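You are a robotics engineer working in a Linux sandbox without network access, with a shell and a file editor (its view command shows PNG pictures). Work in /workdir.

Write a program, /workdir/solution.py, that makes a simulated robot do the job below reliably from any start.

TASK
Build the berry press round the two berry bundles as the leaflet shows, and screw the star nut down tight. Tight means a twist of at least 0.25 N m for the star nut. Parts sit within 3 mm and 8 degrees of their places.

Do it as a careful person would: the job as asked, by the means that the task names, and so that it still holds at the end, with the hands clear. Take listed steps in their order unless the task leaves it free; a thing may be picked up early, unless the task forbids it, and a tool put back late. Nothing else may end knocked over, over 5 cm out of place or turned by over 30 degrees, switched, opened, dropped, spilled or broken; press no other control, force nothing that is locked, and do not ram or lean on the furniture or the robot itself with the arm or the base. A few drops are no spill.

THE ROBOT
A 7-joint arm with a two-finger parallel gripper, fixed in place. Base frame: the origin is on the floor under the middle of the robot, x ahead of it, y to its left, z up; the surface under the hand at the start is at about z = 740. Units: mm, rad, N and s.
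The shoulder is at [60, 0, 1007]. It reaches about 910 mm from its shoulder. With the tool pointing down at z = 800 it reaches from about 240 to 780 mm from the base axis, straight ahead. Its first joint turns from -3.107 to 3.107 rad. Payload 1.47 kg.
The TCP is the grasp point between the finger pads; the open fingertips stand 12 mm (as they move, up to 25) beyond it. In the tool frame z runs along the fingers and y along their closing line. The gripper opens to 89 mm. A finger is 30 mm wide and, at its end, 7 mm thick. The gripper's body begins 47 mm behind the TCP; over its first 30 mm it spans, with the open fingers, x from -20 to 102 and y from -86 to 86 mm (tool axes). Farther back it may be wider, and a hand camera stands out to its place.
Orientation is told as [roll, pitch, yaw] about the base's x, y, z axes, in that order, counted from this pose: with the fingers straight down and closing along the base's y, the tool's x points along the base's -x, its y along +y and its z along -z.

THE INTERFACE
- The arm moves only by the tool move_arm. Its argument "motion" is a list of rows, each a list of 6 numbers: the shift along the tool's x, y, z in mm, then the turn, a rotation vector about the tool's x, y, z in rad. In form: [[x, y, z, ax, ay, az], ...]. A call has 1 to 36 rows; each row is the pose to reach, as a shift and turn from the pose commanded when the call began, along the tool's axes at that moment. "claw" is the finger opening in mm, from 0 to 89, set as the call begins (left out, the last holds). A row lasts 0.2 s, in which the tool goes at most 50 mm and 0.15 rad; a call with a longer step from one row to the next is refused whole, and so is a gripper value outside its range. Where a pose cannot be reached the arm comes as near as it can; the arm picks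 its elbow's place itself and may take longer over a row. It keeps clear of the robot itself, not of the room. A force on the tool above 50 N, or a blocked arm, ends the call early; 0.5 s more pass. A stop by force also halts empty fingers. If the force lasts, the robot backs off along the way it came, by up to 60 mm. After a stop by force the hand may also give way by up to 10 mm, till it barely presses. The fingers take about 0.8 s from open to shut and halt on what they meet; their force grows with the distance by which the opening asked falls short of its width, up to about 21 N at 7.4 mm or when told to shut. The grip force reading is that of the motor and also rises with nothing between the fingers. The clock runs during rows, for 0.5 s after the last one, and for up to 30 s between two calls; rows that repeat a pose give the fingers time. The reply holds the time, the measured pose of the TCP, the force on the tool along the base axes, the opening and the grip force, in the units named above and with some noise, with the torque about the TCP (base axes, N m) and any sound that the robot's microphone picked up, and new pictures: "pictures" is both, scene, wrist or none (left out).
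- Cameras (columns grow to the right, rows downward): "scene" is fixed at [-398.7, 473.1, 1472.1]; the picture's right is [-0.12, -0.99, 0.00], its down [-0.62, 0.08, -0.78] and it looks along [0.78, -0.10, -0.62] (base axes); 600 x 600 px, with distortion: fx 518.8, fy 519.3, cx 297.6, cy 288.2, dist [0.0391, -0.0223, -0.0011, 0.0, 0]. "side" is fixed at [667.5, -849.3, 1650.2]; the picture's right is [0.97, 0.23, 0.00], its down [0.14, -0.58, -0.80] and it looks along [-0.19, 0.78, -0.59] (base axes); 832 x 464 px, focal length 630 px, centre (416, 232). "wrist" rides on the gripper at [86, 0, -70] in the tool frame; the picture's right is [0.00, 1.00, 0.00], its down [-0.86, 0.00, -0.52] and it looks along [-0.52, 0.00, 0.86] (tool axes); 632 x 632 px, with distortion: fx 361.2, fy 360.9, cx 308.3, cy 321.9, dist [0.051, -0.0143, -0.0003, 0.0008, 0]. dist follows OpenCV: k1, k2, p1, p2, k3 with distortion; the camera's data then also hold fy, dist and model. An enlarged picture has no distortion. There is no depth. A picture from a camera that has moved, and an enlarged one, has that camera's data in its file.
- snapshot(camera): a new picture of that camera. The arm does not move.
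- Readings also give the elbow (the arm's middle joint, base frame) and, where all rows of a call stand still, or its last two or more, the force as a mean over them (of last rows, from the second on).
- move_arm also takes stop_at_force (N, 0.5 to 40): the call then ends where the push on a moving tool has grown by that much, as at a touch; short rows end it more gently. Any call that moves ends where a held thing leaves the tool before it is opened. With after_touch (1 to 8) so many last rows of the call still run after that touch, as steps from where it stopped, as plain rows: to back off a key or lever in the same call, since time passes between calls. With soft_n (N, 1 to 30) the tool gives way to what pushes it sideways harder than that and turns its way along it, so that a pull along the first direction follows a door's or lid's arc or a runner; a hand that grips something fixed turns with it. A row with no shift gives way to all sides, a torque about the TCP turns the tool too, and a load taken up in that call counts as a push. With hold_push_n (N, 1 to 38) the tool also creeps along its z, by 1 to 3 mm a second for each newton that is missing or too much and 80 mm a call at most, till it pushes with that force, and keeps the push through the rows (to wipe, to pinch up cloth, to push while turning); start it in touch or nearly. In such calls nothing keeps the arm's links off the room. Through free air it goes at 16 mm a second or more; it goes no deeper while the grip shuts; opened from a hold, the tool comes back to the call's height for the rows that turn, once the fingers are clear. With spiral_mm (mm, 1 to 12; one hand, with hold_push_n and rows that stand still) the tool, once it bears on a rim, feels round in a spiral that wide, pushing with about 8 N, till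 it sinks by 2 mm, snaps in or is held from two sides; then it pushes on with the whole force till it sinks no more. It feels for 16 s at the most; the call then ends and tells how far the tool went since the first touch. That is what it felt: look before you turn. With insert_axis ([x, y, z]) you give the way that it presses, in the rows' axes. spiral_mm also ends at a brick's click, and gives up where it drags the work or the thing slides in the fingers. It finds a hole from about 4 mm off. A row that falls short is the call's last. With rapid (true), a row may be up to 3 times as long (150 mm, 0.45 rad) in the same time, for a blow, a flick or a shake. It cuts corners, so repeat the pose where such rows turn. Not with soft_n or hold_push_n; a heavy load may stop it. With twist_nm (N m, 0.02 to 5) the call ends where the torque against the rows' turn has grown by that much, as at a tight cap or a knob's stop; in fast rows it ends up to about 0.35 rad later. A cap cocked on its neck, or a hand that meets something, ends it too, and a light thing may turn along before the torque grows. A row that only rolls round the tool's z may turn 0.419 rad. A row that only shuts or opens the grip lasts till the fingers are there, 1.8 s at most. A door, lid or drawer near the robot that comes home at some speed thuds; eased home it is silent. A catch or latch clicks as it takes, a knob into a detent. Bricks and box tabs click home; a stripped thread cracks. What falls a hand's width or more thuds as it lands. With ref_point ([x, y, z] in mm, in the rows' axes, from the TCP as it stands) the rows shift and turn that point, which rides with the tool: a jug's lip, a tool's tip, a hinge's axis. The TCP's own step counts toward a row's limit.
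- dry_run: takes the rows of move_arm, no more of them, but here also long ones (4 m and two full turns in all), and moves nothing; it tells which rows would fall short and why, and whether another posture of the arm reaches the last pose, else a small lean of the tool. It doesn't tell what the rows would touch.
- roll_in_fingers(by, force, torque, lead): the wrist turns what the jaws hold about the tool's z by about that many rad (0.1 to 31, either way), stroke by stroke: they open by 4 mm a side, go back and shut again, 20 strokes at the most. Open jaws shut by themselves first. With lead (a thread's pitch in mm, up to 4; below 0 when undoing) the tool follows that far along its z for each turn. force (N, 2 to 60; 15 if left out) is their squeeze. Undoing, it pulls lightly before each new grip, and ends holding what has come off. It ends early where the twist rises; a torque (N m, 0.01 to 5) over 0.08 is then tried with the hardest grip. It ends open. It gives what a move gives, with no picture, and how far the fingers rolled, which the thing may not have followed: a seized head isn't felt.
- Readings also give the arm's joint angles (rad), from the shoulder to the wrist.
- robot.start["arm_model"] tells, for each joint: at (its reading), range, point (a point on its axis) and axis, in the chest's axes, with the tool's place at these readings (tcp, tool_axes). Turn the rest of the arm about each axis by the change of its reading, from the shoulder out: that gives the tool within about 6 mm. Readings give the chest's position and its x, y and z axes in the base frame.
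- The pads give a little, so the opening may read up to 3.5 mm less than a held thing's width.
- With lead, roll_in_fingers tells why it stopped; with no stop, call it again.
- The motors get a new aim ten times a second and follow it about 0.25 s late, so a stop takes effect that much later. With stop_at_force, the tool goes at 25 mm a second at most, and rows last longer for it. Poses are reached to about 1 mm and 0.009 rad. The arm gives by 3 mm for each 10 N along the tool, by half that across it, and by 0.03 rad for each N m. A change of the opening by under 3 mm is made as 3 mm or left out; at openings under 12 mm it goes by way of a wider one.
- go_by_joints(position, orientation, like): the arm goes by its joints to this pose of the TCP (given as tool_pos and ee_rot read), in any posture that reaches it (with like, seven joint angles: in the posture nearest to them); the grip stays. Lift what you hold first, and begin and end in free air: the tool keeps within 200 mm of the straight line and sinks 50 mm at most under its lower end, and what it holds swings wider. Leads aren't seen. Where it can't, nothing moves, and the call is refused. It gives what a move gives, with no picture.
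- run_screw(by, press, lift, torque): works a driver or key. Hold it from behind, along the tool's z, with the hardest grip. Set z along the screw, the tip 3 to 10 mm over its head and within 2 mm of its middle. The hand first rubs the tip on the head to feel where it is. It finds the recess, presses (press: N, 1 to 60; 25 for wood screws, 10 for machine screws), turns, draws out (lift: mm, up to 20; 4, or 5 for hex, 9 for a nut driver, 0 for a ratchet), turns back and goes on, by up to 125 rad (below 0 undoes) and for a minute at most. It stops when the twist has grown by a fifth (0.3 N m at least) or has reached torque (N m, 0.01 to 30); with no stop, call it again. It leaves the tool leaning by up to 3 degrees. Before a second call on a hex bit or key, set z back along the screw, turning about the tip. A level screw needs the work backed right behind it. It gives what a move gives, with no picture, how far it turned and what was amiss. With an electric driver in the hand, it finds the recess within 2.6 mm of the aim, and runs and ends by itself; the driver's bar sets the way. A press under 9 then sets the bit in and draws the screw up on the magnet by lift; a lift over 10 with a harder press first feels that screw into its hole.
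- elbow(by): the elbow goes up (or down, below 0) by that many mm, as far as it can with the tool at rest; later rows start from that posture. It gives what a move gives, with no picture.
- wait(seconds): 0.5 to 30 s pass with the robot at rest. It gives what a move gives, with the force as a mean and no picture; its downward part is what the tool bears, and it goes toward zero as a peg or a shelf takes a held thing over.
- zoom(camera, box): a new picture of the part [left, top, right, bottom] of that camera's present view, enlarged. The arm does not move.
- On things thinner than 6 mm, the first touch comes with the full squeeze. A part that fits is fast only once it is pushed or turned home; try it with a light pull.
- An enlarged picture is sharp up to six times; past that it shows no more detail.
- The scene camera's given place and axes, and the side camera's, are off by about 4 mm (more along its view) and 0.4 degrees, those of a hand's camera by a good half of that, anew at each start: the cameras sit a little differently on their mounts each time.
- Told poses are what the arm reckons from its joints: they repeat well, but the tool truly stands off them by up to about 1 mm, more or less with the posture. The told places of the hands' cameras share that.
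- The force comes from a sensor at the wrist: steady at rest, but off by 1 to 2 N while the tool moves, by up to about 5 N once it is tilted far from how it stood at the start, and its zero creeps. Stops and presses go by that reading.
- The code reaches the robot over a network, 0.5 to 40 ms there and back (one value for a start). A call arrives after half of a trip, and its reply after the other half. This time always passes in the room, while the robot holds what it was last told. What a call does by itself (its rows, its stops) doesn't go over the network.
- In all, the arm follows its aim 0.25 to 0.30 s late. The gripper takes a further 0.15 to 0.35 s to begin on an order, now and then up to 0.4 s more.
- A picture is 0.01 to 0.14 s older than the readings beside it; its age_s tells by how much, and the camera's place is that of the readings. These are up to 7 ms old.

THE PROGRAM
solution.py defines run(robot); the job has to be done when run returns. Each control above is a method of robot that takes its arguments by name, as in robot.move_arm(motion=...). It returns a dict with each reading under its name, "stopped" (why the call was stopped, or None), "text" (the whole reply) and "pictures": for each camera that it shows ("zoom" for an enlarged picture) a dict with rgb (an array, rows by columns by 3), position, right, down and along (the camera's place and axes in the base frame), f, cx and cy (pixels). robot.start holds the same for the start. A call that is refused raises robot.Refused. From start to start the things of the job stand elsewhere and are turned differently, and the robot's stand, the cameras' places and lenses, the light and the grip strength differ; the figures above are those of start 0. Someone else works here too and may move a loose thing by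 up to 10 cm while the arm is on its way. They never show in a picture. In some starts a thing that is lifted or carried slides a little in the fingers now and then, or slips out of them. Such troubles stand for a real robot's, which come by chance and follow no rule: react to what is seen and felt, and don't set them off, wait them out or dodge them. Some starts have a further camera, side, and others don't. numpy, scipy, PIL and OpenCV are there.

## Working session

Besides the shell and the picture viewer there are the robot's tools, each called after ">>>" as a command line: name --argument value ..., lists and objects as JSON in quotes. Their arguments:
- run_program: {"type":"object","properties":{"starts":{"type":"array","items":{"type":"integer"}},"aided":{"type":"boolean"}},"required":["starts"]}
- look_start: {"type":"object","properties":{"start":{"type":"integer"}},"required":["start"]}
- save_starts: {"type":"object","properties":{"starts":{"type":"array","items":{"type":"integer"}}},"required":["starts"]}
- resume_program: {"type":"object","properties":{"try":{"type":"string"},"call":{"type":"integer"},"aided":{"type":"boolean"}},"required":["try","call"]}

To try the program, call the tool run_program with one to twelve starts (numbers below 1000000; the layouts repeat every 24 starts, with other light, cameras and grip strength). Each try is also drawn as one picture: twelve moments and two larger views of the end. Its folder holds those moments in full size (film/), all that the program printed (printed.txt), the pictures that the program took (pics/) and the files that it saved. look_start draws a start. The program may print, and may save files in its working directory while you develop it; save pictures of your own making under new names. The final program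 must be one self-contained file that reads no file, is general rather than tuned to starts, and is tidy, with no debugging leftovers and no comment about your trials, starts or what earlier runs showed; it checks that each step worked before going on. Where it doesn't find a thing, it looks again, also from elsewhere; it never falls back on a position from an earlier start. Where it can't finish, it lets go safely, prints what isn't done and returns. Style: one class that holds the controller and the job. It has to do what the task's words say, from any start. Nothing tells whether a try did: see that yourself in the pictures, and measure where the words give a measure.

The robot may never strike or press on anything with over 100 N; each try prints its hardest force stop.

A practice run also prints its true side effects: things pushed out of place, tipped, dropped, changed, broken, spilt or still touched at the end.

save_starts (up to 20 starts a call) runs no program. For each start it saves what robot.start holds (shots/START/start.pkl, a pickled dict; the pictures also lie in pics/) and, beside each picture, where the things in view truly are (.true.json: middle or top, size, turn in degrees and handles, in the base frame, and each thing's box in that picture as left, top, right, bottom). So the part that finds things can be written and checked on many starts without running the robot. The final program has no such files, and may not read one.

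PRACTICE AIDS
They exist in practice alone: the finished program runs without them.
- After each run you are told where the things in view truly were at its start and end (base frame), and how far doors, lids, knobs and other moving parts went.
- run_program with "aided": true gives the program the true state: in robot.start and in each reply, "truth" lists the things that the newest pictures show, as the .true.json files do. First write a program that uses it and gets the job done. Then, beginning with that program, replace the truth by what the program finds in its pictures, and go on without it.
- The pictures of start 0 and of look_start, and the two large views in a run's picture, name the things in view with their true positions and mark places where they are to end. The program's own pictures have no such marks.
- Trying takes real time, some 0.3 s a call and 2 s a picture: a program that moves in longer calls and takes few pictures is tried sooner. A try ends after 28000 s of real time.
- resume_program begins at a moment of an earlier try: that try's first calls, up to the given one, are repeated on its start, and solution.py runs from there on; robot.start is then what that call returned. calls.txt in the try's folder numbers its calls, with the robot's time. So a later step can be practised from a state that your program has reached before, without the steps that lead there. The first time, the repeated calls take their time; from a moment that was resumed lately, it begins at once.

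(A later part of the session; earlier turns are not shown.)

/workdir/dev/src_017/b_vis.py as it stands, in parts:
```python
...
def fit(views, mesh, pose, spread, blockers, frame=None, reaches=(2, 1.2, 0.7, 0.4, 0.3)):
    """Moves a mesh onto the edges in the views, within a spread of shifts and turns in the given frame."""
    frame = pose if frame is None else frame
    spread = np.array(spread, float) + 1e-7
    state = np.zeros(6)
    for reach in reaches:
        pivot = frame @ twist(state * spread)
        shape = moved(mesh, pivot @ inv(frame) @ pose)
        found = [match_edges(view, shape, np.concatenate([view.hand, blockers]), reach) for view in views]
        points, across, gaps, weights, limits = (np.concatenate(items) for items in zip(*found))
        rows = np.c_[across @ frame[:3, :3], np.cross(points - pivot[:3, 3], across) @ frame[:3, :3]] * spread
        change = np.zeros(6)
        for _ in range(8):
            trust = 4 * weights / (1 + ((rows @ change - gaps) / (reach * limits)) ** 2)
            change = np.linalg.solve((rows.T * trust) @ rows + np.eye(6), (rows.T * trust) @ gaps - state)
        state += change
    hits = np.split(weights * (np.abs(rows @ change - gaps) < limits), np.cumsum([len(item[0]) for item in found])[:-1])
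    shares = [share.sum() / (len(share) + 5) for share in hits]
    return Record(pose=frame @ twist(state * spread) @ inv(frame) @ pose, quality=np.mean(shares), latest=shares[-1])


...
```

>>> run_program --starts '[100,101,102,103,104,105,106,107,108,109,110,111]' --aided true

```text
start 100: the program ran to its end; ended at 1506 s after 746 calls; force stops 0; side effects: none; picture: runs/019_start100/film.png
truly, at the start (base frame, mm): berry bundle middle [122.0, 731.0, 776.0], turned 65.0 degrees; berry bundle middle [95.0, 450.0, 776.0], turned -148.0 degrees; oak stave middle [160.0, 483.0, 798.0], turned -37.0 degrees; oak stave middle [195.0, 457.0, 798.0], turned -37.0 degrees; oak stave middle [231.0, 431.0, 798.0], turned -37.0 degrees; oak stave middle [266.0, 405.0, 798.0], turned -37.0 degrees; oak stave middle [302.0, 379.0, 798.0], turned -37.0 degrees; oak stave middle [472.0, 132.0, 798.0], turned -40.0 degrees; oak stave middle [506.0, 104.0, 798.0], turned -40.0 degrees; oak stave middle [540.0, 76.0, 798.0], turned -40.0 degrees; oak stave middle [574.0, 48.0, 798.0], turned -40.0 degrees; oak stave middle [608.0, 20.0, 798.0], turned -40.0 degrees; black hoop middle [283.0, 614.0, 747.0], turned 72.0 degrees; rimmed top hoop middle [635.0, 235.0, 748.0], turned 62.0 degrees; pressing plate middle [776.0, 69.0, 760.0], turned 167.0 degrees; pressing block middle [183.0, 342.0, 751.0], turned -169.0 degrees
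truly, at the end (base frame, mm): berry bundle middle [462.0, 357.0, 798.0], turned -45.0 degrees; berry bundle middle [429.0, 391.0, 798.0], turned 135.0 degrees; oak stave middle [453.0, 324.0, 812.0], turned -81.0 degrees; oak stave middle [422.0, 328.0, 812.0], turned 63.0 degrees; oak stave middle [399.0, 351.0, 812.0], turned -153.0 degrees; oak stave middle [408.0, 411.0, 812.0], turned -45.0 degrees; oak stave middle [437.0, 426.0, 812.0], turned -81.0 degrees; oak stave middle [469.0, 421.0, 812.0], turned 63.0 degrees; oak stave middle [394.0, 382.0, 812.0], turned -9.0 degrees; oak stave middle [492.0, 398.0, 812.0], turned 27.0 degrees; oak stave middle [483.0, 338.0, 812.0], turned -45.0 degrees; oak stave middle [497.0, 367.0, 812.0], turned -9.0 degrees; black hoop middle [447.0, 375.0, 787.0], turned 135.0 degrees; rimmed top hoop middle [445.0, 375.0, 857.0], turned 134.0 degrees; pressing plate middle [446.0, 375.0, 854.0], turned -158.0 degrees; pressing block middle [445.0, 374.0, 885.0], turned -45.0 degrees
DONE

start 101: the program ran to its end; ended at 1478 s after 712 calls; force stops 0; side effects: none; picture: runs/019_start101/film.png
truly, at the start (base frame, mm): berry bundle middle [574.0, 412.0, 776.0], turned 115.0 degrees; berry bundle middle [204.0, 505.0, 776.0], turned 178.0 degrees; oak stave middle [309.0, 413.0, 798.0], turned -39.0 degrees; oak stave middle [343.0, 385.0, 798.0], turned -39.0 degrees; oak stave middle [377.0, 357.0, 798.0], turned -39.0 degrees; oak stave middle [412.0, 330.0, 798.0], turned -39.0 degrees; oak stave middle [446.0, 302.0, 798.0], turned -39.0 degrees; oak stave middle [742.0, 33.0, 798.0], turned -65.0 degrees; oak stave middle [761.0, -7.0, 798.0], turned -65.0 degrees; oak stave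 middle [780.0, -47.0, 798.0], turned -65.0 degrees; oak stave middle [798.0, -87.0, 798.0], turned -65.0 degrees; oak stave middle [817.0, -126.0, 798.0], turned -65.0 degrees; black hoop middle [385.0, 622.0, 747.0], turned -129.0 degrees; rimmed top hoop middle [885.0, 97.0, 748.0], turned 54.0 degrees; pressing plate middle [718.0, 157.0, 760.0], turned 138.0 degrees; pressing block middle [536.0, 356.0, 751.0], turned 136.0 degrees
truly, at the end (base frame, mm): berry bundle middle [640.0, 253.0, 798.0], turned -45.0 degrees; berry bundle middle [606.0, 286.0, 798.0], turned 134.0 degrees; oak stave middle [586.0, 305.0, 812.0], turned 134.0 degrees; oak stave middle [646.0, 315.0, 812.0], turned -117.0 degrees; oak stave middle [614.0, 320.0, 812.0], turned 99.0 degrees; oak stave middle [669.0, 292.0, 812.0], turned -153.0 degrees; oak stave middle [572.0, 276.0, 812.0], turned -9.0 degrees; oak stave middle [576.0, 245.0, 812.0], turned 27.0 degrees; oak stave middle [598.0, 222.0, 812.0], turned -116.0 degrees; oak stave middle [631.0, 218.0, 812.0], turned -80.0 degrees; oak stave middle [659.0, 232.0, 812.0], turned -45.0 degrees; oak stave middle [673.0, 261.0, 812.0], turned -9.0 degrees; black hoop middle [622.0, 269.0, 787.0], turned 135.0 degrees; rimmed top hoop middle [622.0, 268.0, 857.0], turned 135.0 degrees; pressing plate middle [623.0, 269.0, 854.0], turned 149.0 degrees; pressing block middle [623.0, 269.0, 885.0], turned 135.0 degrees
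DONE

start 102: the program ran to its end; ended at 1593 s after 766 calls; force stops 0; side effects: none; picture: runs/019_start102/film.png
truly, at the start (base frame, mm): berry bundle middle [495.0, 646.0, 776.0], turned -18.0 degrees; berry bundle middle [256.0, 610.0, 776.0], turned -73.0 degrees; oak stave middle [207.0, 521.0, 798.0], turned -63.0 degrees; oak stave middle [227.0, 482.0, 798.0], turned -63.0 degrees; oak stave middle [248.0, 443.0, 798.0], turned -63.0 degrees; oak stave middle [268.0, 404.0, 798.0], turned -63.0 degrees; oak stave middle [288.0, 365.0, 798.0], turned -63.0 degrees; oak stave middle [610.0, 0.0, 798.0], turned -50.0 degrees; oak stave middle [638.0, -34.0, 798.0], turned -50.0 degrees; oak stave middle [666.0, -67.0, 798.0], turned -50.0 degrees; oak stave middle [694.0, -101.0, 798.0], turned -50.0 degrees; oak stave middle [722.0, -135.0, 798.0], turned -50.0 degrees; black hoop middle [476.0, 454.0, 747.0], turned -55.0 degrees; rimmed top hoop middle [688.0, 192.0, 748.0], turned -138.0 degrees; pressing plate middle [762.0, 51.0, 760.0], turned -73.0 degrees; pressing block middle [390.0, 234.0, 751.0], turned -172.0 degrees
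truly, at the end (base frame, mm): berry bundle middle [568.0, 252.0, 798.0], turned -46.0 degrees; berry bundle middle [535.0, 286.0, 798.0], turned 134.0 degrees; oak stave middle [500.0, 276.0, 812.0], turned 172.0 degrees; oak stave middle [515.0, 305.0, 812.0], turned 136.0 degrees; oak stave middle [598.0, 292.0, 812.0], turned -153.0 degrees; oak stave middle [544.0, 320.0, 812.0], turned -81.0 degrees; oak stave middle [575.0, 315.0, 812.0], turned -117.0 degrees; oak stave middle [505.0, 245.0, 812.0], turned 26.0 degrees; oak stave middle [528.0, 222.0, 812.0], turned -118.0 degrees; oak stave middle [560.0, 217.0, 812.0], turned -81.0 degrees; oak stave middle [589.0, 232.0, 812.0], turned -45.0 degrees; oak stave middle [603.0, 261.0, 812.0], turned -9.0 degrees; black hoop middle [552.0, 268.0, 787.0], turned -45.0 degrees; rimmed top hoop middle [552.0, 268.0, 857.0], turned -45.0 degrees; pressing plate middle [552.0, 269.0, 854.0], turned -55.0 degrees; pressing block middle [551.0, 269.0, 885.0], turned 135.0 degrees
DONE

start 103: the program ran to its end; ended at 1340 s after 665 calls; force stops 0; side effects: none; picture: runs/019_start103/film.png
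truly, at the start (base frame, mm): berry bundle middle [183.0, 357.0, 776.0], turned -4.0 degrees; berry bundle middle [558.0, 474.0, 776.0], turned 67.0 degrees; oak stave middle [131.0, 536.0, 798.0], turned -36.0 degrees; oak stave middle [167.0, 511.0, 798.0], turned -36.0 degrees; oak stave middle [203.0, 485.0, 798.0], turned -36.0 degrees; oak stave middle [239.0, 459.0, 798.0], turned -36.0 degrees; oak stave middle [274.0, 434.0, 798.0], turned -36.0 degrees; oak stave middle [434.0, 135.0, 798.0], turned -27.0 degrees; oak stave middle [473.0, 115.0, 798.0], turned -27.0 degrees; oak stave middle [512.0, 95.0, 798.0], turned -27.0 degrees; oak stave middle [551.0, 75.0, 798.0], turned -27.0 degrees; oak stave middle [590.0, 55.0, 798.0], turned -27.0 degrees; black hoop middle [426.0, 564.0, 747.0], turned 143.0 degrees; rimmed top hoop middle [639.0, 251.0, 748.0], turned -7.0 degrees; pressing plate middle [715.0, 14.0, 760.0], turned -107.0 degrees; pressing block middle [114.0, 441.0, 751.0], turned -67.0 degrees
truly, at the end (base frame, mm): 
DONE

start 104: the program ran to its end; ended at 136 s after 82 calls; force stops 0; side effects: none; picture: runs/019_start104/film.png
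truly, at the start (base frame, mm): berry bundle middle [171.0, 344.0, 776.0], turned 59.0 degrees; berry bundle middle [113.0, 598.0, 776.0], turned -39.0 degrees; oak stave middle [172.0, 463.0, 798.0], turned -48.0 degrees; oak stave middle [201.0, 430.0, 798.0], turned -48.0 degrees; oak stave middle [230.0, 397.0, 798.0], turned -48.0 degrees; oak stave middle [260.0, 365.0, 798.0], turned -48.0 degrees; oak stave middle [289.0, 332.0, 798.0], turned -48.0 degrees; oak stave middle [525.0, 60.0, 798.0], turned -45.0 degrees; oak stave middle [557.0, 29.0, 798.0], turned -45.0 degrees; oak stave middle [588.0, -3.0, 798.0], turned -45.0 degrees; oak stave middle [619.0, -34.0, 798.0], turned -45.0 degrees; oak stave middle [650.0, -65.0, 798.0], turned -45.0 degrees; black hoop middle [428.0, 426.0, 747.0], turned -167.0 degrees; rimmed top hoop middle [730.0, 195.0, 748.0], turned 45.0 degrees; pressing plate middle [862.0, 110.0, 760.0], turned -68.0 degrees; pressing block middle [347.0, 273.0, 751.0], turned -178.0 degrees
truly, at the end (base frame, mm): berry bundle middle [500.0, 321.0, 798.0], turned 134.0 degrees; berry bundle middle [96.0, 527.0, 755.0], turned -38.0 degrees; oak stave middle [172.0, 463.0, 798.0], turned -48.0 degrees; oak stave middle [201.0, 430.0, 798.0], turned -48.0 degrees; oak stave middle [230.0, 397.0, 798.0], turned -48.0 degrees; oak stave middle [260.0, 365.0, 798.0], turned -48.0 degrees; oak stave middle [289.0, 332.0, 798.0], turned -48.0 degrees; oak stave middle [525.0, 60.0, 798.0], turned -45.0 degrees; oak stave middle [557.0, 29.0, 798.0], turned -45.0 degrees; oak stave middle [588.0, -3.0, 798.0], turned -45.0 degrees; oak stave middle [619.0, -34.0, 798.0], turned -45.0 degrees; oak stave middle [650.0, -65.0,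 798.0], turned -45.0 degrees; black hoop middle [428.0, 426.0, 747.0], turned -167.0 degrees; rimmed top hoop middle [730.0, 195.0, 748.0], turned 45.0 degrees; pressing plate middle [862.0, 110.0, 760.0], turned -68.0 degrees; pressing block middle [347.0, 273.0, 751.0], turned -178.0 degrees
FAIL 82 the bundle cannot be gripped
FAILED RuntimeError('the bundle cannot be gripped')

start 105: the program ran to its end; ended at 1418 s after 679 calls; force stops 0; side effects: none; picture: runs/019_start105/film.png
truly, at the start (base frame, mm): berry bundle middle [284.0, 240.0, 776.0], turned -113.0 degrees; berry bundle middle [134.0, 454.0, 776.0], turned -77.0 degrees; oak stave middle [230.0, 430.0, 798.0], turned -51.0 degrees; oak stave middle [258.0, 396.0, 798.0], turned -51.0 degrees; oak stave middle [286.0, 362.0, 798.0], turned -51.0 degrees; oak stave middle [314.0, 328.0, 798.0], turned -51.0 degrees; oak stave middle [342.0, 294.0, 798.0], turned -51.0 degrees; oak stave middle [606.0, 42.0, 798.0], turned -43.0 degrees; oak stave middle [638.0, 12.0, 798.0], turned -43.0 degrees; oak stave middle [670.0, -18.0, 798.0], turned -43.0 degrees; oak stave middle [703.0, -48.0, 798.0], turned -43.0 degrees; oak stave middle [735.0, -78.0, 798.0], turned -43.0 degrees; black hoop middle [491.0, 461.0, 747.0], turned 38.0 degrees; rimmed top hoop middle [744.0, 111.0, 748.0], turned 36.0 degrees; pressing plate middle [836.0, -35.0, 760.0], turned -79.0 degrees; pressing block middle [465.0, 151.0, 751.0], turned -11.0 degrees
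truly, at the end (base frame, mm): berry bundle middle [568.0, 252.0, 798.0], turned -46.0 degrees; berry bundle middle [535.0, 285.0, 798.0], turned 135.0 degrees; oak stave middle [603.0, 260.0, 812.0], turned -9.0 degrees; oak stave middle [515.0, 305.0, 812.0], turned -45.0 degrees; oak stave middle [544.0, 320.0, 812.0], turned -81.0 degrees; oak stave middle [576.0, 314.0, 812.0], turned -117.0 degrees; oak stave middle [567.0, 458.0, 752.0], turned -8.0 degrees; oak stave middle [500.0, 277.0, 812.0], turned -10.0 degrees; oak stave middle [505.0, 245.0, 812.0], turned 28.0 degrees; oak stave middle [529.0, 223.0, 812.0], turned -116.0 degrees; oak stave middle [559.0, 217.0, 812.0], turned -81.0 degrees; oak stave middle [589.0, 232.0, 812.0], turned -45.0 degrees; black hoop middle [551.0, 269.0, 787.0], turned -47.0 degrees; rimmed top hoop middle [552.0, 270.0, 857.0], turned 135.0 degrees; pressing plate middle [552.0, 268.0, 854.0], turned -40.0 degrees; pressing block middle [552.0, 268.0, 885.0], turned -45.0 degrees
FAIL 475 the stave cannot be gripped
DONE

start 106: the program ran to its end; ended at 1317 s after 639 calls; force stops 0; side effects: none; picture: runs/019_start106/film.png
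truly, at the start (base frame, mm): berry bundle middle [235.0, 316.0, 776.0], turned -25.0 degrees; berry bundle middle [267.0, 625.0, 776.0], turned -160.0 degrees; oak stave middle [186.0, 499.0, 798.0], turned -49.0 degrees; oak stave middle [215.0, 465.0, 798.0], turned -49.0 degrees; oak stave middle [244.0, 432.0, 798.0], turned -49.0 degrees; oak stave middle [273.0, 399.0, 798.0], turned -49.0 degrees; oak stave middle [302.0, 366.0, 798.0], turned -49.0 degrees; oak stave middle [599.0, 44.0, 798.0], turned -45.0 degrees; oak stave middle [630.0, 13.0, 798.0], turned -45.0 degrees; oak stave middle [661.0, -18.0, 798.0], turned -45.0 degrees; oak stave middle [692.0, -49.0, 798.0], turned -45.0 degrees; oak stave middle [723.0, -80.0, 798.0], turned -45.0 degrees; black hoop middle [429.0, 541.0, 747.0], turned -68.0 degrees; rimmed top hoop middle [753.0, 104.0, 748.0], turned -92.0 degrees; pressing plate middle [885.0, -134.0, 760.0], turned -173.0 degrees; pressing block middle [347.0, 280.0, 751.0], turned -101.0 degrees
truly, at the end (base frame, mm): berry bundle middle [536.0, 285.0, 798.0], turned 135.0 degrees; berry bundle middle [568.0, 252.0, 798.0], turned -45.0 degrees; oak stave middle [500.0, 277.0, 812.0], turned 171.0 degrees; oak stave middle [598.0, 292.0, 812.0], turned 27.0 degrees; oak stave middle [514.0, 305.0, 812.0], turned -45.0 degrees; oak stave middle [543.0, 320.0, 812.0], turned -81.0 degrees; oak stave middle [575.0, 314.0, 812.0], turned -117.0 degrees; oak stave middle [505.0, 245.0, 812.0], turned 27.0 degrees; oak stave middle [528.0, 222.0, 812.0], turned 63.0 degrees; oak stave middle [560.0, 218.0, 812.0], turned -81.0 degrees; oak stave middle [588.0, 232.0, 812.0], turned -44.0 degrees; oak stave middle [603.0,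 260.0, 812.0], turned -9.0 degrees; black hoop middle [552.0, 269.0, 787.0], turned -45.0 degrees; rimmed top hoop middle [552.0, 268.0, 857.0], turned -44.0 degrees; pressing plate middle [551.0, 268.0, 854.0], turned -124.0 degrees; pressing block middle [551.0, 269.0, 885.0], turned 135.0 degrees
DONE

start 107: the program ran to its end; ended at 142 s after 82 calls; force stops 0; side effects: none; picture: runs/019_start107/film.png
truly, at the start (base frame, mm): berry bundle middle [253.0, 343.0, 776.0], turned -143.0 degrees; berry bundle middle [225.0, 494.0, 776.0], turned -120.0 degrees; oak stave middle [319.0, 374.0, 798.0], turned -47.0 degrees; oak stave middle [349.0, 342.0, 798.0], turned -47.0 degrees; oak stave middle [378.0, 310.0, 798.0], turned -47.0 degrees; oak stave middle [408.0, 277.0, 798.0], turned -47.0 degrees; oak stave middle [438.0, 245.0, 798.0], turned -47.0 degrees; oak stave middle [662.0, 6.0, 798.0], turned -45.0 degrees; oak stave middle [693.0, -25.0, 798.0], turned -45.0 degrees; oak stave middle [724.0, -56.0, 798.0], turned -45.0 degrees; oak stave middle [756.0, -87.0, 798.0], turned -45.0 degrees; oak stave middle [787.0, -118.0, 798.0], turned -45.0 degrees; black hoop middle [487.0, 543.0, 747.0], turned 53.0 degrees; rimmed top hoop middle [732.0, 92.0, 748.0], turned 136.0 degrees; pressing plate middle [870.0, -17.0, 760.0], turned 160.0 degrees; pressing block middle [528.0, 4.0, 751.0], turned -52.0 degrees
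truly, at the end (base frame, mm): berry bundle middle [188.0, 341.0, 755.0], turned -80.0 degrees; berry bundle middle [605.0, 215.0, 798.0], turned 135.0 degrees; oak stave middle [319.0, 374.0, 798.0], turned -47.0 degrees; oak stave middle [349.0, 342.0, 798.0], turned -47.0 degrees; oak stave middle [378.0, 310.0, 798.0], turned -47.0 degrees; oak stave middle [408.0, 277.0, 798.0], turned -47.0 degrees; oak stave middle [438.0, 245.0, 798.0], turned -47.0 degrees; oak stave middle [662.0, 6.0, 798.0], turned -45.0 degrees; oak stave middle [693.0, -25.0, 798.0], turned -45.0 degrees; oak stave middle [724.0, -56.0, 798.0], turned -45.0 degrees; oak stave middle [756.0, -87.0, 798.0], turned -45.0 degrees; oak stave middle [787.0, -118.0, 798.0], turned -45.0 degrees; black hoop middle [487.0, 543.0, 747.0], turned 53.0 degrees; rimmed top hoop middle [732.0, 92.0, 748.0], turned 136.0 degrees; pressing plate middle [870.0, -17.0, 760.0], turned 160.0 degrees; pressing block middle [528.0, 4.0, 751.0], turned -52.0 degrees
FAIL 82 the bundle cannot be gripped
FAILED RuntimeError('the bundle cannot be gripped')

start 108: the program ran to its end; ended at 1242 s after 587 calls; force stops 0; side effects: none; picture: runs/019_start108/film.png
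truly, at the start (base frame, mm): berry bundle middle [406.0, 672.0, 776.0], turned -57.0 degrees; berry bundle middle [194.0, 543.0, 776.0], turned -139.0 degrees; oak stave middle [277.0, 455.0, 798.0], turned -30.0 degrees; oak stave middle [315.0, 434.0, 798.0], turned -30.0 degrees; oak stave middle [353.0, 412.0, 798.0], turned -30.0 degrees; oak stave middle [391.0, 390.0, 798.0], turned -30.0 degrees; oak stave middle [430.0, 368.0, 798.0], turned -30.0 degrees; oak stave middle [585.0, 136.0, 798.0], turned -38.0 degrees; oak stave middle [619.0, 108.0, 798.0], turned -38.0 degrees; oak stave middle [654.0, 81.0, 798.0], turned -38.0 degrees; oak stave middle [689.0, 54.0, 798.0], turned -38.0 degrees; oak stave middle [723.0, 27.0, 798.0], turned -38.0 degrees; black hoop middle [527.0, 500.0, 747.0], turned 59.0 degrees; rimmed top hoop middle [833.0, 154.0, 748.0], turned -121.0 degrees; pressing plate middle [895.0, -48.0, 760.0], turned 52.0 degrees; pressing block middle [599.0, 29.0, 751.0], turned 139.0 degrees
truly, at the end (base frame, mm): berry bundle middle [604.0, 288.0, 798.0], turned -45.0 degrees; berry bundle middle [571.0, 321.0, 798.0], turned 134.0 degrees; oak stave middle [579.0, 355.0, 812.0], turned -81.0 degrees; oak stave middle [611.0, 350.0, 812.0], turned -117.0 degrees; oak stave middle [563.0, 258.0, 812.0], turned 62.0 degrees; oak stave middle [595.0, 253.0, 812.0], turned 99.0 degrees; oak stave middle [624.0, 267.0, 812.0], turned -45.0 degrees; oak stave middle [638.0, 296.0, 812.0], turned -9.0 degrees; oak stave middle [633.0, 327.0, 812.0], turned 27.0 degrees; oak stave middle [550.0, 341.0, 812.0], turned -45.0 degrees; oak stave middle [536.0, 312.0, 812.0], turned 171.0 degrees; oak stave middle [541.0, 280.0,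 812.0], turned 27.0 degrees; black hoop middle [586.0, 303.0, 787.0], turned 135.0 degrees; rimmed top hoop middle [588.0, 304.0, 857.0], turned -45.0 degrees; pressing plate middle [587.0, 305.0, 854.0], turned 75.0 degrees; pressing block middle [587.0, 304.0, 885.0], turned 135.0 degrees
DONE

start 109: the program ran to its end; ended at 988 s after 544 calls; force stops 0; side effects: none; picture: runs/019_start109/film.png
truly, at the start (base frame, mm): berry bundle middle [130.0, 500.0, 776.0], turned 164.0 degrees; berry bundle middle [443.0, 699.0, 776.0], turned 48.0 degrees; oak stave middle [238.0, 446.0, 798.0], turned -37.0 degrees; oak stave middle [273.0, 419.0, 798.0], turned -37.0 degrees; oak stave middle [308.0, 393.0, 798.0], turned -37.0 degrees; oak stave middle [343.0, 366.0, 798.0], turned -37.0 degrees; oak stave middle [378.0, 339.0, 798.0], turned -37.0 degrees; oak stave middle [510.0, 178.0, 798.0], turned -40.0 degrees; oak stave middle [544.0, 150.0, 798.0], turned -40.0 degrees; oak stave middle [578.0, 122.0, 798.0], turned -40.0 degrees; oak stave middle [612.0, 94.0, 798.0], turned -40.0 degrees; oak stave middle [646.0, 66.0, 798.0], turned -40.0 degrees; black hoop middle [236.0, 681.0, 747.0], turned -79.0 degrees; rimmed top hoop middle [695.0, 257.0, 748.0], turned 101.0 degrees; pressing plate middle [759.0, 29.0, 760.0], turned -102.0 degrees; pressing block middle [432.0, 579.0, 751.0], turned -177.0 degrees
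truly, at the end (base frame, mm): 
FAIL 544 the top hoop cannot be gripped
FAILED RuntimeError('the top hoop cannot be gripped')

start 110: the program ran to its end; ended at 962 s after 551 calls; force stops 0; side effects: none; picture: runs/019_start110/film.png
truly, at the start (base frame, mm): berry bundle middle [206.0, 592.0, 776.0], turned 127.0 degrees; berry bundle middle [93.0, 543.0, 776.0], turned -171.0 degrees; oak stave middle [142.0, 368.0, 798.0], turned -27.0 degrees; oak stave middle [181.0, 348.0, 798.0], turned -27.0 degrees; oak stave middle [220.0, 328.0, 798.0], turned -27.0 degrees; oak stave middle [259.0, 308.0, 798.0], turned -27.0 degrees; oak stave middle [298.0, 288.0, 798.0], turned -27.0 degrees; oak stave middle [564.0, 25.0, 798.0], turned -42.0 degrees; oak stave middle [597.0, -5.0, 798.0], turned -42.0 degrees; oak stave middle [629.0, -34.0, 798.0], turned -42.0 degrees; oak stave middle [662.0, -64.0, 798.0], turned -42.0 degrees; oak stave middle [694.0, -94.0, 798.0], turned -42.0 degrees; black hoop middle [350.0, 471.0, 747.0], turned 36.0 degrees; rimmed top hoop middle [654.0, 178.0, 748.0], turned 28.0 degrees; pressing plate middle [854.0, -48.0, 760.0], turned -153.0 degrees; pressing block middle [495.0, 81.0, 751.0], turned -106.0 degrees
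truly, at the end (base frame, mm): berry bundle middle [498.0, 251.0, 798.0], turned -45.0 degrees; berry bundle middle [464.0, 285.0, 798.0], turned 135.0 degrees; oak stave middle [435.0, 246.0, 812.0], turned -153.0 degrees; oak stave middle [444.0, 305.0, 812.0], turned -44.0 degrees; oak stave middle [504.0, 315.0, 812.0], turned -117.0 degrees; oak stave middle [472.0, 320.0, 812.0], turned -81.0 degrees; oak stave middle [429.0, 276.0, 812.0], turned -8.0 degrees; oak stave middle [457.0, 222.0, 812.0], turned 63.0 degrees; oak stave middle [489.0, 217.0, 812.0], turned 98.0 degrees; oak stave middle [517.0, 232.0, 812.0], turned -45.0 degrees; oak stave middle [532.0, 260.0, 812.0], turned -9.0 degrees; oak stave middle [527.0, 291.0, 812.0], turned 27.0 degrees; black hoop middle [481.0, 268.0, 787.0], turned -45.0 degrees; rimmed top hoop middle [480.0, 269.0, 857.0], turned 135.0 degrees; pressing plate middle [481.0, 269.0, 854.0], turned -128.0 degrees; pressing block middle [481.0, 269.0, 885.0], turned -45.0 degrees
FAIL 551 the nut cannot be gripped
FAILED RuntimeError('the nut cannot be gripped')

start 111: the program ran to its end; ended at 1408 s after 684 calls; force stops 0; side effects: none; picture: runs/019_start111/film.png
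truly, at the start (base frame, mm): berry bundle middle [713.0, 18.0, 776.0], turned 59.0 degrees; berry bundle middle [679.0, 367.0, 776.0], turned 1.0 degrees; oak stave middle [486.0, 339.0, 798.0], turned -105.0 degrees; oak stave middle [475.0, 297.0, 798.0], turned -105.0 degrees; oak stave middle [463.0, 254.0, 798.0], turned -105.0 degrees; oak stave middle [452.0, 212.0, 798.0], turned -105.0 degrees; oak stave middle [440.0, 169.0, 798.0], turned -105.0 degrees; oak stave middle [516.0, -247.0, 798.0], turned -91.0 degrees; oak stave middle [515.0, -291.0, 798.0], turned -91.0 degrees; oak stave middle [514.0, -335.0, 798.0], turned -91.0 degrees; oak stave middle [513.0, -379.0, 798.0], turned -91.0 degrees; oak stave middle [512.0, -423.0, 798.0], turned -91.0 degrees; black hoop middle [658.0, 152.0, 747.0], turned -176.0 degrees; rimmed top hoop middle [674.0, -201.0, 748.0], turned -151.0 degrees; pressing plate middle [634.0, -450.0, 760.0], turned -165.0 degrees; pressing block middle [479.0, 65.0, 751.0], turned 119.0 degrees
truly, at the end (base frame, mm): berry bundle middle [630.0, -25.0, 798.0], turned 90.0 degrees; berry bundle middle [630.0, -73.0, 798.0], turned -90.0 degrees; oak stave middle [600.0, -92.0, 812.0], turned -126.0 degrees; oak stave middle [599.0, -9.0, 812.0], turned 126.0 degrees; oak stave middle [630.0, 2.0, 812.0], turned -90.0 degrees; oak stave middle [661.0, -8.0, 812.0], turned -126.0 degrees; oak stave middle [679.0, -34.0, 812.0], turned -163.0 degrees; oak stave middle [580.0, -34.0, 812.0], turned -18.0 degrees; oak stave middle [581.0, -66.0, 812.0], turned 18.0 degrees; oak stave middle [630.0, -102.0, 812.0], turned -90.0 degrees; oak stave middle [679.0, -66.0, 812.0], turned -18.0 degrees; oak stave middle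 [660.0, -92.0, 812.0], turned -54.0 degrees; black hoop middle [630.0, -50.0, 787.0], turned 90.0 degrees; rimmed top hoop middle [630.0, -49.0, 857.0], turned -90.0 degrees; pressing plate middle [629.0, -50.0, 854.0], turned -132.0 degrees; pressing block middle [630.0, -50.0, 885.0], turned 90.0 degrees
DONE
```

```bash
cd /workdir; for d in runs/019_*; do echo "--- $d"; grep -E 'DROP |FAIL| found |plan=None|plan=.* (None|rack) ' $d/trace.txt | sed -E 's/quality=/q/; s/from base.*//' | cut -c1-135 | head -24; done
```

```text
--- runs/019_start100
  #38 DROP bundle <176 460 893 y-167 t1> 
#51 t81 found bundle q0.92 share=0.69 <164 385 740 y-170 t0> | err [0.38 0.27 -0.43] yaw -0 tilt 180/0
#54 t89 plan bundle plan=[<0 0 71 y-90 t0> 28.60 None 0.00 1.21]
#101 t158 plan bundle plan=[<1 0 68 y180 t10> 56 None 0.00 1.69]
  #310 DROP stave <453 324 808 y-81 t0> 
#324 t552 found stave q0.44 share=-0.41 <601 497 757 y-123 t6> | err [137.00 78.07 -5.18] yaw -6 tilt 0/6
#333 t566 found stave q0.93 share=0.98 <390 212 746 y25 t90> | err [-1.21 0.11 -0.34] yaw 14 tilt 90/90
#348 t588 found stave q0.86 share=0.99 <152 490 848 y144 t7> | err [-0.60 0.21 -0.12] yaw -0 tilt 7/173
#425 t740 plan stave plan=[<-26 0 84 y180 t45> 24 rack 1.00 10.86]
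  #438 DROP stave <408 219 789 y-173 t90> 
#452 t795 found stave q0.93 share=0.99 <425 200 746 y-11 t90> | err [-0.55 -0.56 -0.44] yaw 11 tilt 90/90
#455 t802 plan stave plan=[<-26 0 79 y180 t55> 24 rack 1.00 11.03]
#506 t896 plan black hoop plan=[<0 61 28 y-0 t0> 4.89 None 0.00 7.43]
  #595 DROP plate <754 67 892 y128 t0> 
#608 t1083 found plate q0.81 share=0.96 <770 70 739 y-71 t0> | err [-1.17 -0.10 -0.66] yaw -66 tilt 0/0
  #673 DROP nut <342 316 826 y1 t2> 
#687 t1209 found nut q0.90 share=0.64 <313 309 739 y46 t1>
#690 t1221 plan nut plan=[<2 0 31 y180 t10> 43 None 0.00 2.68]
#706 t1251 plan nut plan=[<-2 0 31 y180 t10> 43 None 0.00 2.70]
--- runs/019_start101
#72 t111 found bundle q0.39 share=0.39 <592 440 807 y-141 t21> | err [-0.41 -2.37 18.69] yaw 85 tilt 90/159
#81 t134 found bundle q0.51 share=-0.30 <656 580 814 y-143 t26> | err [86.24 121.11 26.74] yaw 83 tilt 90/154
#90 t150 found bundle q0.43 share=-0.52 <803 415 830 y-138 t6> | err [219.30 -34.56 39.34] yaw 88 tilt 90/174
#99 t166 found bundle q0.92 share=0.71 <560 428 755 y133 t90> | err [1.79 -0.32 0.02] yaw -1 tilt 90/90
#102 t175 plan bundle plan=[<-16 0 36 y-0 t90> 56 None 0.00 5.87]
#122 t203 plan bundle plan=[<-15 0 45 y-0 t55> 56 None 0.00 6.28]
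  #264 DROP stave <415 331 858 y141 t0> 
#277 t479 found stave q0.92 share=0.96 <395 323 781 y-13 t72> | err [1.22 0.39 -0.78] yaw -0 tilt 108/108
  #427 DROP stave <818 -128 778 y115 t0> 
#441 t779 found stave q0.85 share=0.86 <817 -127 848 y115 t0> | err [0.24 -1.33 -0.15] yaw -0 tilt 0/180
#471 t836 plan stave plan=[<0 20 84 y-90 t45> 12 rack 1.00 10.17]
#550 t993 found black hoop q0.83 share=0.89 <383 675 739 y50 t0> | err [2.12 0.45 -0.70] yaw -1 tilt 0/0
#581 t1065 plan top hoop plan=[<47 30 33 y132 t30> 15.80 None 0.00 9.83]
--- runs/019_start102
#48 t73 found bundle q0.84 share=0.69 <328 569 812 y-32 t0> | err [-1.44 0.57 -0.05] yaw 0 tilt 0/180
#75 t123 plan bundle plan=[<0 0 71 y-90 t16> 28.60 None 0.00 1.91]
  #185 DROP stave <293 443 792 y121 t1> 
#199 t338 found stave q0.87 share=0.96 <386 468 752 y-83 t90> | err [-0.94 0.03 -0.26] yaw -0 tilt 90/90
  #293 REFUSED go_by_joints it found no way there; nothing moved
  #324 REFUSED go_by_joints it found no way there; nothing moved
  #392 DROP stave <694 -100 779 y130 t0> 
#406 t764 found stave q0.94 share=0.99 <694 -100 748 y-50 t0> | err [0.22 0.80 -0.10] yaw 0 tilt 0/0
#461 t867 plan stave plan=[<-0 -20 92 y-90 t45> 12 rack 1.00 11.03]
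  #524 DROP black hoop <510 401 926 y129 t0> 
#537 t1002 found black hoop q0.83 share=0.61 <509 419 757 y121 t14> | err [-0.86 0.53 -1.00] yaw 0 tilt 14/14
#540 t1016 plan black hoop plan=[<45 41 28 y-48 t0> 4.89 None 0.00 6.18]
  #601 DROP top hoop <665 186 917 y-138 t0> 
#614 t1143 found top hoop q0.80 share=0.92 <721 157 739 y54 t0> | err [-0.67 0.70 -0.32] yaw -0 tilt 0/0
  #659 DROP plate <717 97 910 y147 t0> 
#672 t1263 found plate q0.74 share=0.95 <739 97 739 y20 t0> | err [-0.17 0.31 -0.86] yaw -85 tilt 0/0
#722 t1357 plan nut plan=[<2 0 31 y180 t10> 43 None 0.00 2.21]
--- runs/019_start103
#50 t82 plan bundle plan=[<0 0 68 y180 t0> 56 None 0.00 1.11]
  #269 DROP stave <203 464 945 y146 t2> 
#282 t480 found stave q0.93 share=0.97 <126 365 752 y-43 t90> | err [0.31 -0.43 0.45] yaw -0 tilt 90/90
#367 t628 plan stave plan=[<-0 -20 84 y-90 t45> 12 rack 1.00 10.39]
  #379 DROP stave <128 369 894 y-43 t90> 
#393 t682 found stave q0.93 share=0.99 <208 435 745 y-63 t90> | err [-0.04 -1.47 -0.55] yaw 82 tilt 90/90
#396 t688 plan stave plan=[<-26 0 84 y180 t45> 24 rack 1.00 10.87]
  #459 DROP black hoop <426 563 922 y-37 t1> 
#472 t822 found black hoop q0.50 share=0.13 <642 622 787 y-76 t18> | err [208.08 68.17 33.13] yaw -40 tilt 0/162
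#481 t838 found black hoop q0.85 share=0.90 <433 555 739 y144 t0> | err [-0.34 -0.65 -1.35] yaw -0 tilt 0/0
  #524 DROP top hoop <648 255 862 y-7 t0> 
#538 t945 found top hoop q0.83 share=0.93 <642 282 739 y-7 t0> | err [3.24 31.26 -0.74] yaw -0 tilt 0/0
#619 t1102 plan nut plan=[<3 0 31 y180 t16> 43 None 0.00 3.83]
--- runs/019_start104
  #63 DROP bundle <115 598 930 y-39 t0> 
#76 t124 found bundle q0.79 share=0.70 <120 555 754 y-40 t89> | err [1.80 -0.59 -0.33] yaw -2 tilt 90/89
#79 t130 plan bundle plan=None
#82 t136 plan bundle plan=None
  #82 FAIL the bundle cannot be gripped
--- runs/019_start105
#24 t42 plan bundle plan=[<-0 0 74 y-0 t16> 56 None 0.00 3.14]
  #82 DROP bundle <333 555 849 y-90 t1> 
#96 t152 found bundle q0.92 share=0.83 <332 554 739 y-91 t0> | err [0.06 0.10 -0.51] yaw -1 tilt 0/0
  #142 DROP stave <576 314 823 y62 t0> 
#156 t257 found stave q0.54 share=-0.34 <732 454 738 y-133 t5> | err [160.34 -2.23 35.34] yaw 55 tilt 90/5
#165 t273 found stave q0.87 share=0.98 <560 408 752 y172 t90> | err [-0.12 -0.08 -0.46] yaw 0 tilt 90/90
  #256 DROP stave <500 277 798 y170 t0> 
#270 t475 found stave q0.49 share=-0.23 <735 462 739 y-133 t8> | err [161.74 0.64 36.88] yaw 55 tilt 90/8
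#279 t490 found stave q0.93 share=0.97 <420 340 745 y18 t90> | err [-0.51 -0.19 -0.99] yaw 5 tilt 90/90
#418 t738 plan stave plan=[<-26 0 82 y180 t65> 24 rack 1.00 9.79]
#472 t844 plan stave plan=None
#475 t876 plan stave plan=None
  #475 FAIL the stave cannot be gripped
#478 t908 plan black hoop plan=[<45 41 28 y132 t0> 4.89 None 0.00 7.39]
  #568 DROP plate <837 -35 770 y-172 t0> 
#582 t1098 found plate q0.80 share=0.96 <836 -35 740 y158 t0> | err [-0.10 -0.28 -0.50] yaw 56 tilt 0/0
#634 t1182 plan nut plan=[<3 0 31 y180 t16> 43 None 0.00 3.32]
--- runs/019_start106
  #162 DROP stave <214 466 845 y129 t1> 
#175 t313 found stave q0.95 share=0.98 <316 498 746 y88 t90> | err [0.07 0.42 0.05] yaw 11 tilt 90/90
  #267 REFUSED go_by_joints it found no way there; nothing moved
  #326 DROP stave <603 260 803 y171 t0> 
#340 t618 found stave q0.94 share=0.74 <603 260 762 y171 t0> | err [0.04 0.12 -0.13] yaw -0 tilt 0/0
#346 t629 plan stave plan=[<-26 0 92 y180 t45> 24 rack 1.00 10.73]
  #412 DROP black hoop <432 546 862 y-68 t1> 
#426 t763 found black hoop q0.96 share=0.95 <433 541 754 y111 t0> | err [-0.10 -0.76 -0.19] yaw 0 tilt 0/180
#453 t810 found black hoop q0.96 share=0.97 <440 538 754 y113 t0> | err [-0.59 0.24 -0.28] yaw -0 tilt 0/180
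#534 t972 found plate q0.88 share=0.95 <884 -134 740 y-154 t0> | err [-0.28 -0.28 -0.16] yaw 14 tilt 0/0
  #574 DROP block <379 285 917 y-92 t1> 
#587 t1066 found block q0.94 share=0.89 <355 331 739 y149 t1> | err [-0.51 -0.07 -0.62] yaw 0 tilt 180/1
--- runs/019_start107
#24 t44 plan bundle plan=[<0 0 71 y-90 t10> 28.60 None 0.00 2.09]
  #37 DROP bundle <232 356 770 y-164 t1> 
#51 t88 found bundle q0.65 share=0.68 <152 337 760 y-80 t90> | err [-0.88 2.09 4.79] yaw -0 tilt 90/90
#79 t138 plan bundle plan=None
#82 t142 plan bundle plan=None
  #82 FAIL the bundle cannot be gripped
--- runs/019_start108
  #119 DROP stave <580 355 797 y100 t0> 
#133 t217 found stave q0.93 share=0.87 <579 356 862 y-81 t0> | err [-0.06 0.52 0.12] yaw 0 tilt 0/180
#136 t224 plan stave plan=None
#139 t234 plan stave plan=None
#142 t243 plan stave plan=None
#145 t254 plan stave plan=None
#148 t263 plan stave plan=None
  #192 REFUSED go_by_joints it found no way there; nothing moved
  #303 DROP stave <430 369 779 y150 t0> 
#317 t580 found stave q0.91 share=0.98 <430 368 848 y150 t0> | err [0.57 0.44 -0.05] yaw -0 tilt 0/180
#430 t782 plan top hoop plan=[<-19 52 31 y-164 t16> 15.80 None 0.00 9.58]
  #441 DROP top hoop <834 155 864 y59 t0> 
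#454 t821 found top hoop q0.84 share=0.89 <816 167 739 y61 t0> | err [0.66 0.63 -0.01] yaw 0 tilt 0/0
  #499 DROP plate <896 -48 855 y169 t0> 
#512 t946 found plate q0.80 share=0.95 <898 -47 740 y-125 t0> | err [0.02 0.70 -0.16] yaw 0 tilt 0/0
--- runs/019_start109
#53 t92 found bundle q0.86 share=0.75 <501 391 762 y134 t0> | err [0.38 -1.08 0.35] yaw -1 tilt 0/0
#59 t105 plan bundle plan=[<2 0 68 y180 t22> 56 None 0.00 2.41]
  #197 DROP stave <318 423 797 y150 t1> 
#211 t364 found stave q0.92 share=0.94 <325 448 752 y-40 t90> | err [0.65 -0.73 0.43] yaw 0 tilt 90/90
  #283 DROP stave <493 328 813 y-117 t0> 
#297 t518 found stave q0.95 share=0.97 <462 201 747 y164 t90> | err [0.47 -1.21 0.37] yaw -69 tilt 90/90
#377 t657 plan stave plan=[<-26 0 92 y180 t45> 24 rack 1.00 8.56]
#431 t764 plan stave plan=[<0 20 82 y-90 t65> 12 rack 1.00 11.54]
  #525 DROP top hoop <604 330 925 y120 t0> 
#538 t966 found top hoop q0.87 share=0.93 <748 319 757 y-70 t0> | err [-0.07 -0.67 0.60] yaw 0 tilt 180/180
#541 t985 plan top hoop plan=None
#544 t988 plan top hoop plan=None
  #544 FAIL the top hoop cannot be gripped
--- runs/019_start110
  #237 DROP stave <597 -5 778 y138 t0> 
#251 t432 found stave q0.88 share=0.98 <597 -5 748 y137 t0> | err [0.00 0.40 0.34] yaw 0 tilt 0/0
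  #340 DROP stave <695 -94 892 y-42 t0> 
#353 t614 found stave q0.84 share=0.97 <695 -94 748 y-42 t0> | err [-0.50 -0.05 -0.07] yaw -0 tilt 0/0
  #505 DROP nut <498 411 924 y-42 t2> 
#518 t890 found nut q0.12 share=-0.67 <859 470 742 y4 t15>
#527 t905 found nut q0.53 share=0.50 <501 352 767 y1 t81>
#536 t928 found nut q0.47 share=-0.34 <648 441 766 y-152 t75>
#545 t948 found nut q0.56 share=0.49 <498 351 767 y164 t70>
#548 t959 plan nut plan=None
#551 t962 plan nut plan=None
  #551 FAIL the nut cannot be gripped
--- runs/019_start111
#49 t83 plan bundle plan=[<1 0 68 y180 t10> 56 None 0.00 1.64]
  #64 DROP bundle <649 350 751 y-30 t0> 
  #139 DROP stave <451 212 778 y75 t0> 
#153 t253 found stave q0.91 share=1.00 <452 212 748 y75 t0> | err [-0.12 -0.15 0.04] yaw 0 tilt 0/0
  #370 DROP stave <637 -185 843 y115 t0> 
#383 t673 found stave q0.89 share=0.98 <644 -194 746 y46 t76> | err [0.13 -0.33 -0.15] yaw -0 tilt 76/76
#411 t729 plan stave plan=[<-26 0 84 y180 t45> 24 rack 1.00 9.91]
  #514 DROP top hoop <674 -201 805 y-151 t0> 
#528 t962 found top hoop q0.76 share=0.91 <679 -208 739 y-151 t0> | err [-0.36 -0.18 -0.14] yaw 0 tilt 0/0
  #576 DROP plate <630 -50 852 y-150 t0> 
#615 t1130 found block q0.94 share=0.82 <540 130 740 y115 t0> | err [-0.44 0.30 -0.04] yaw 0 tilt 0/0
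#638 t1169 plan nut plan=[<2 0 31 y180 t10> 43 None 0.00 2.68]
  #654 DROP nut <449 -130 747 y30 t0> 
```

```bash
cd /workdir && grep -E 'SOUND|held thing left' runs/01[4-9]_*/trace.txt | sed -E 's/runs.//; s/.trace.txt:/ /' | cut -c1-110 | grep -v -E '019.*SOUND'; echo; for s in 101 102 109; do echo "-- $s"; grep -E '^ *#([2-6][0-9]) ' runs/019_start$s/trace.txt | grep -v -E 'base base|surveyed|confirm' | cut -c1-170; done; grep -E '^ *#(4[3-5][0-9]|5[12][0-9]) ' runs/019_start106/trace.txt | cut -c1-170
```

```text
014_start11   #297 STOP move_arm stopped in row 4: the held thing left the tool; the commanded pose is now the
014_start11   #310 STOP move_arm stopped in row 4: the held thing left the tool; the commanded pose is now the
014_start11   #323 STOP move_arm stopped in row 4: the held thing left the tool; the commanded pose is now the
014_start11   #336 STOP move_arm stopped in row 4: the held thing left the tool; the commanded pose is now the
014_start11   #349 STOP move_arm stopped in row 4: the held thing left the tool; the commanded pose is now the
014_start11   #362 STOP move_arm stopped in row 4: the held thing left the tool; the commanded pose is now the
014_start11   #375 STOP move_arm stopped in row 4: the held thing left the tool; the commanded pose is now the
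014_start11   #388 STOP move_arm stopped in row 4: the held thing left the tool; the commanded pose is now the
014_start11   #401 STOP move_arm stopped in row 4: the held thing left the tool; the commanded pose is now the
014_start11   #414 STOP move_arm stopped in row 4: the held thing left the tool; the commanded pose is now the
014_start2   #288 STOP go_by_joints the held thing left the tool; the commanded pose is now the measured one [
014_start4   #22 STOP move_arm stopped in row 4: the held thing left the tool; the commanded pose is now the m
014_start7   #438 STOP go_by_joints the held thing left the tool; the commanded pose is now the measured one [
014_start8   #285 STOP move_arm stopped in row 11: the held thing left the tool; the commanded pose is now the
014_start9   #294 STOP go_by_joints the held thing left the tool; the commanded pose is now the measured one [
016_start11   #362 STOP move_arm stopped in row 12: the held thing left the tool; the commanded pose is now th
016_start11   #389 STOP move_arm stopped in row 9: the held thing left the tool; the commanded pose is now the
016_start11   #416 STOP move_arm stopped in row 10: the held thing left the tool; the commanded pose is now th
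016_start11   #443 STOP move_arm stopped in row 9: the held thing left the tool; the commanded pose is now the
016_start11   #470 STOP move_arm stopped in row 10: the held thing left the tool; the commanded pose is now th
016_start11   #497 STOP move_arm stopped in row 10: the held thing left the tool; the commanded pose is now th
016_start11   #524 STOP move_arm stopped in row 7: the held thing left the tool; the commanded pose is now the
016_start11   #551 STOP move_arm stopped in row 9: the held thing left the tool; the commanded pose is now the
016_start11   #578 STOP move_arm stopped in row 10: the held thing left the tool; the commanded pose is now th
016_start11   #605 STOP move_arm stopped in row 10: the held thing left the tool; the commanded pose is now th
016_start11   #632 STOP move_arm stopped in row 9: the held thing left the tool; the commanded pose is now the
016_start11   #651 STOP move_arm stopped in row 9: the held thing left the tool; the commanded pose is now the
017_start17   #60 STOP move_arm stopped in row 10: the held thing left the tool; the commanded pose is now the
017_start17   #60 SOUND thud
017_start22   #469 STOP go_by_joints the held thing left the tool; the commanded pose is now the measured one 
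017_start22   #469 SOUND thud
019_start101   #60 STOP go_by_joints the held thing left the tool; the commanded pose is now the measured one 
019_start102   #35 STOP go_by_joints the held thing left the tool; the commanded pose is now the measured one 
019_start106   #440 STOP move_arm stopped in row 12: the held thing left the tool; the commanded pose is now t
019_start106   #521 STOP move_arm stopped in row 6: the held thing left the tool; the commanded pose is now th
019_start109   #40 STOP move_arm stopped in row 25: the held thing left the tool; the commanded pose is now th

-- 101
#24 t40 inspect bundle quality=0.95 share=0.98 <206 505 740 y178 t0> | err [1.88 0.44 0.03] yaw 0 tilt 0/0
#24 t40 plan bundle plan=[<-1 0 68 y-0 t10> 56 base 0.50 1.18]
#33 t55 gripped bundle width=56 opening=55.90 force=27.80
#37 t61 held bundle quality=0.94 tried=[0.94] slid=[0.2 0.0 0.7 | -0.2 -0.2 -0.0] | err [0.96 -0.62 -0.08] yaw 0 tilt 0/0
#41 t70 held bundle quality=0.91 tried=[0.91] slid=[0.1 -0.1 0.0 | -0.2 0.2 -0.3] | err [0.79 -0.42 -0.54] yaw 1 tilt 0/0
#43 t75 lowered bundle left=[0.44 0.43 -1.14] force=[0.40 -0.30 -0.90]
#47 t78 seated bundle quality=0.93 off=[-0.2 -0.4 -0.2 | -0.1 0.2 -0.5] | err [1.24 -1.03 -0.29] yaw 1 tilt 0/0
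#50 t81 inspect bundle quality=0.96 share=0.89 <576 412 740 y114 t0> | err [1.96 0.00 0.00] yaw -1 tilt 0/0
#50 t81 plan bundle plan=[<-1 0 68 y-0 t10> 56 base 0.50 0.99]
#58 t92 gripped bundle width=56 opening=55.90 force=28.40
  #60 STOP go_by_joints the held thing left the tool; the commanded pose is now the measured one [0.3, -0.9, 0.8]
  #60 SOUND thud
-- 102
#24 t39 inspect bundle quality=0.94 share=0.95 <255 611 740 y-73 t0> | err [-0.93 0.50 0.02] yaw -0 tilt 0/0
#24 t39 plan bundle plan=[<-1 0 68 y-0 t10> 56 base 0.50 1.24]
#33 t50 gripped bundle width=56 opening=56.00 force=26.70
  #35 STOP go_by_joints the held thing left the tool; the commanded pose is now the measured one [0.8, 0.2, 1.4]
#48 t73 found bundle quality=0.84 share=0.69 <328 569 812 y-32 t0> | err [-1.44 0.57 -0.05] yaw 0 tilt 0/180
#51 t81 inspect bundle quality=0.96 share=0.68 <328 569 812 y-32 t0> | err [-1.18 0.52 -0.03] yaw 0 tilt 0/180
#51 t81 plan bundle plan=[<-1 0 68 y-0 t10> 56 base 0.50 1.44]
#60 t97 gripped bundle width=56 opening=56.00 force=26.90
#64 t104 held bundle quality=0.94 tried=[0.94] slid=[0.5 -0.3 0.3 | -0.1 0.2 -0.4] | err [-0.74 -0.55 -0.36] yaw 1 tilt 0/0
#67 t112 held bundle quality=0.89 tried=[0.89 0.89 0.89 0.89] slid=[0.2 0.0 0.5 | 0.1 -0.1 -0.1] | err [-0.37 -0.20 -0.28] yaw 0 tilt 1/0
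#68 t116 lowered bundle left=[0.13 0.38 0.38] force=[0.30 -0.10 -0.60]
-- 109
#24 t44 inspect bundle quality=0.98 share=0.64 <131 500 740 y164 t0> | err [1.34 -0.31 -0.06] yaw -0 tilt 0/0
#24 t44 plan bundle plan=[<-1 0 68 y-0 t10> 56 base 0.50 1.13]
#33 t58 gripped bundle width=56 opening=56.10 force=26.80
#38 t64 held bundle quality=0.92 tried=[0.92] slid=[-0.3 -0.2 0.1 | -0.1 0.1 -0.4] | err [0.50 -1.27 -0.09] yaw -0 tilt 0/0
  #40 STOP move_arm stopped in row 25: the held thing left the tool; the commanded pose is now the measured one [0.2, 0.0, 0.2]
#53 t92 found bundle quality=0.86 share=0.75 <501 391 762 y134 t0> | err [0.38 -1.08 0.35] yaw -1 tilt 0/0
#56 t101 inspect bundle quality=0.96 share=0.75 <501 391 762 y134 t0> | err [0.48 -0.53 0.22] yaw -1 tilt 0/0
#59 t105 inspect bundle quality=0.94 share=0.81 <444 698 740 y48 t0> | err [0.66 -1.15 0.00] yaw -0 tilt 0/0
#59 t105 plan bundle plan=[<2 0 68 y180 t22> 56 None 0.00 2.41]
#68 t122 gripped bundle width=56 opening=56.10 force=26.10
#433 t781 confirm black hoop quality=0.85 mean=0.83 | err [0.22 -0.43 -0.55] yaw 0 tilt 0/0
#437 t786 confirm black hoop quality=0.91 mean=0.86 | err [0.20 -0.42 -0.53] yaw 0 tilt 0/0
#438 t787 gripped black hoop width=16 opening=16.10 force=27.70
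  #440 STOP move_arm stopped in row 12: the held thing left the tool; the commanded pose is now the measured one [-1.0, -0.1, -0.4]
#453 t810 found black hoop quality=0.96 share=0.97 <440 538 754 y113 t0> | err [-0.59 0.24 -0.28] yaw -0 tilt 0/180
#456 t820 inspect black hoop quality=0.98 share=0.96 <440 538 754 y113 t0> | err [-0.59 0.21 -0.31] yaw 0 tilt 0/180
#456 t820 plan black hoop plan=[<80 0 27 y-0 t0> 16 base 0.50 4.45]
#511 t925 inspect plate quality=0.97 share=0.96 <884 -135 740 y26 t0> | err [-0.54 -0.64 -0.43] yaw 19 tilt 0/0
#511 t925 plan plate plan=[<2 0 44 y180 t30> 34 base 0.50 1.78]
#515 t940 confirm plate quality=0.96 mean=0.96 | err [-0.50 -0.57 -0.59] yaw -11 tilt 0/0
#519 t946 confirm plate quality=0.94 mean=0.95 | err [-0.52 -0.51 -0.45] yaw -11 tilt 0/0
#520 t948 gripped plate width=34 opening=33.10 force=28.40
  #521 STOP move_arm stopped in row 6: the held thing left the tool; the commanded pose is now the measured one [-1.0, 0.0, -0.7]
```

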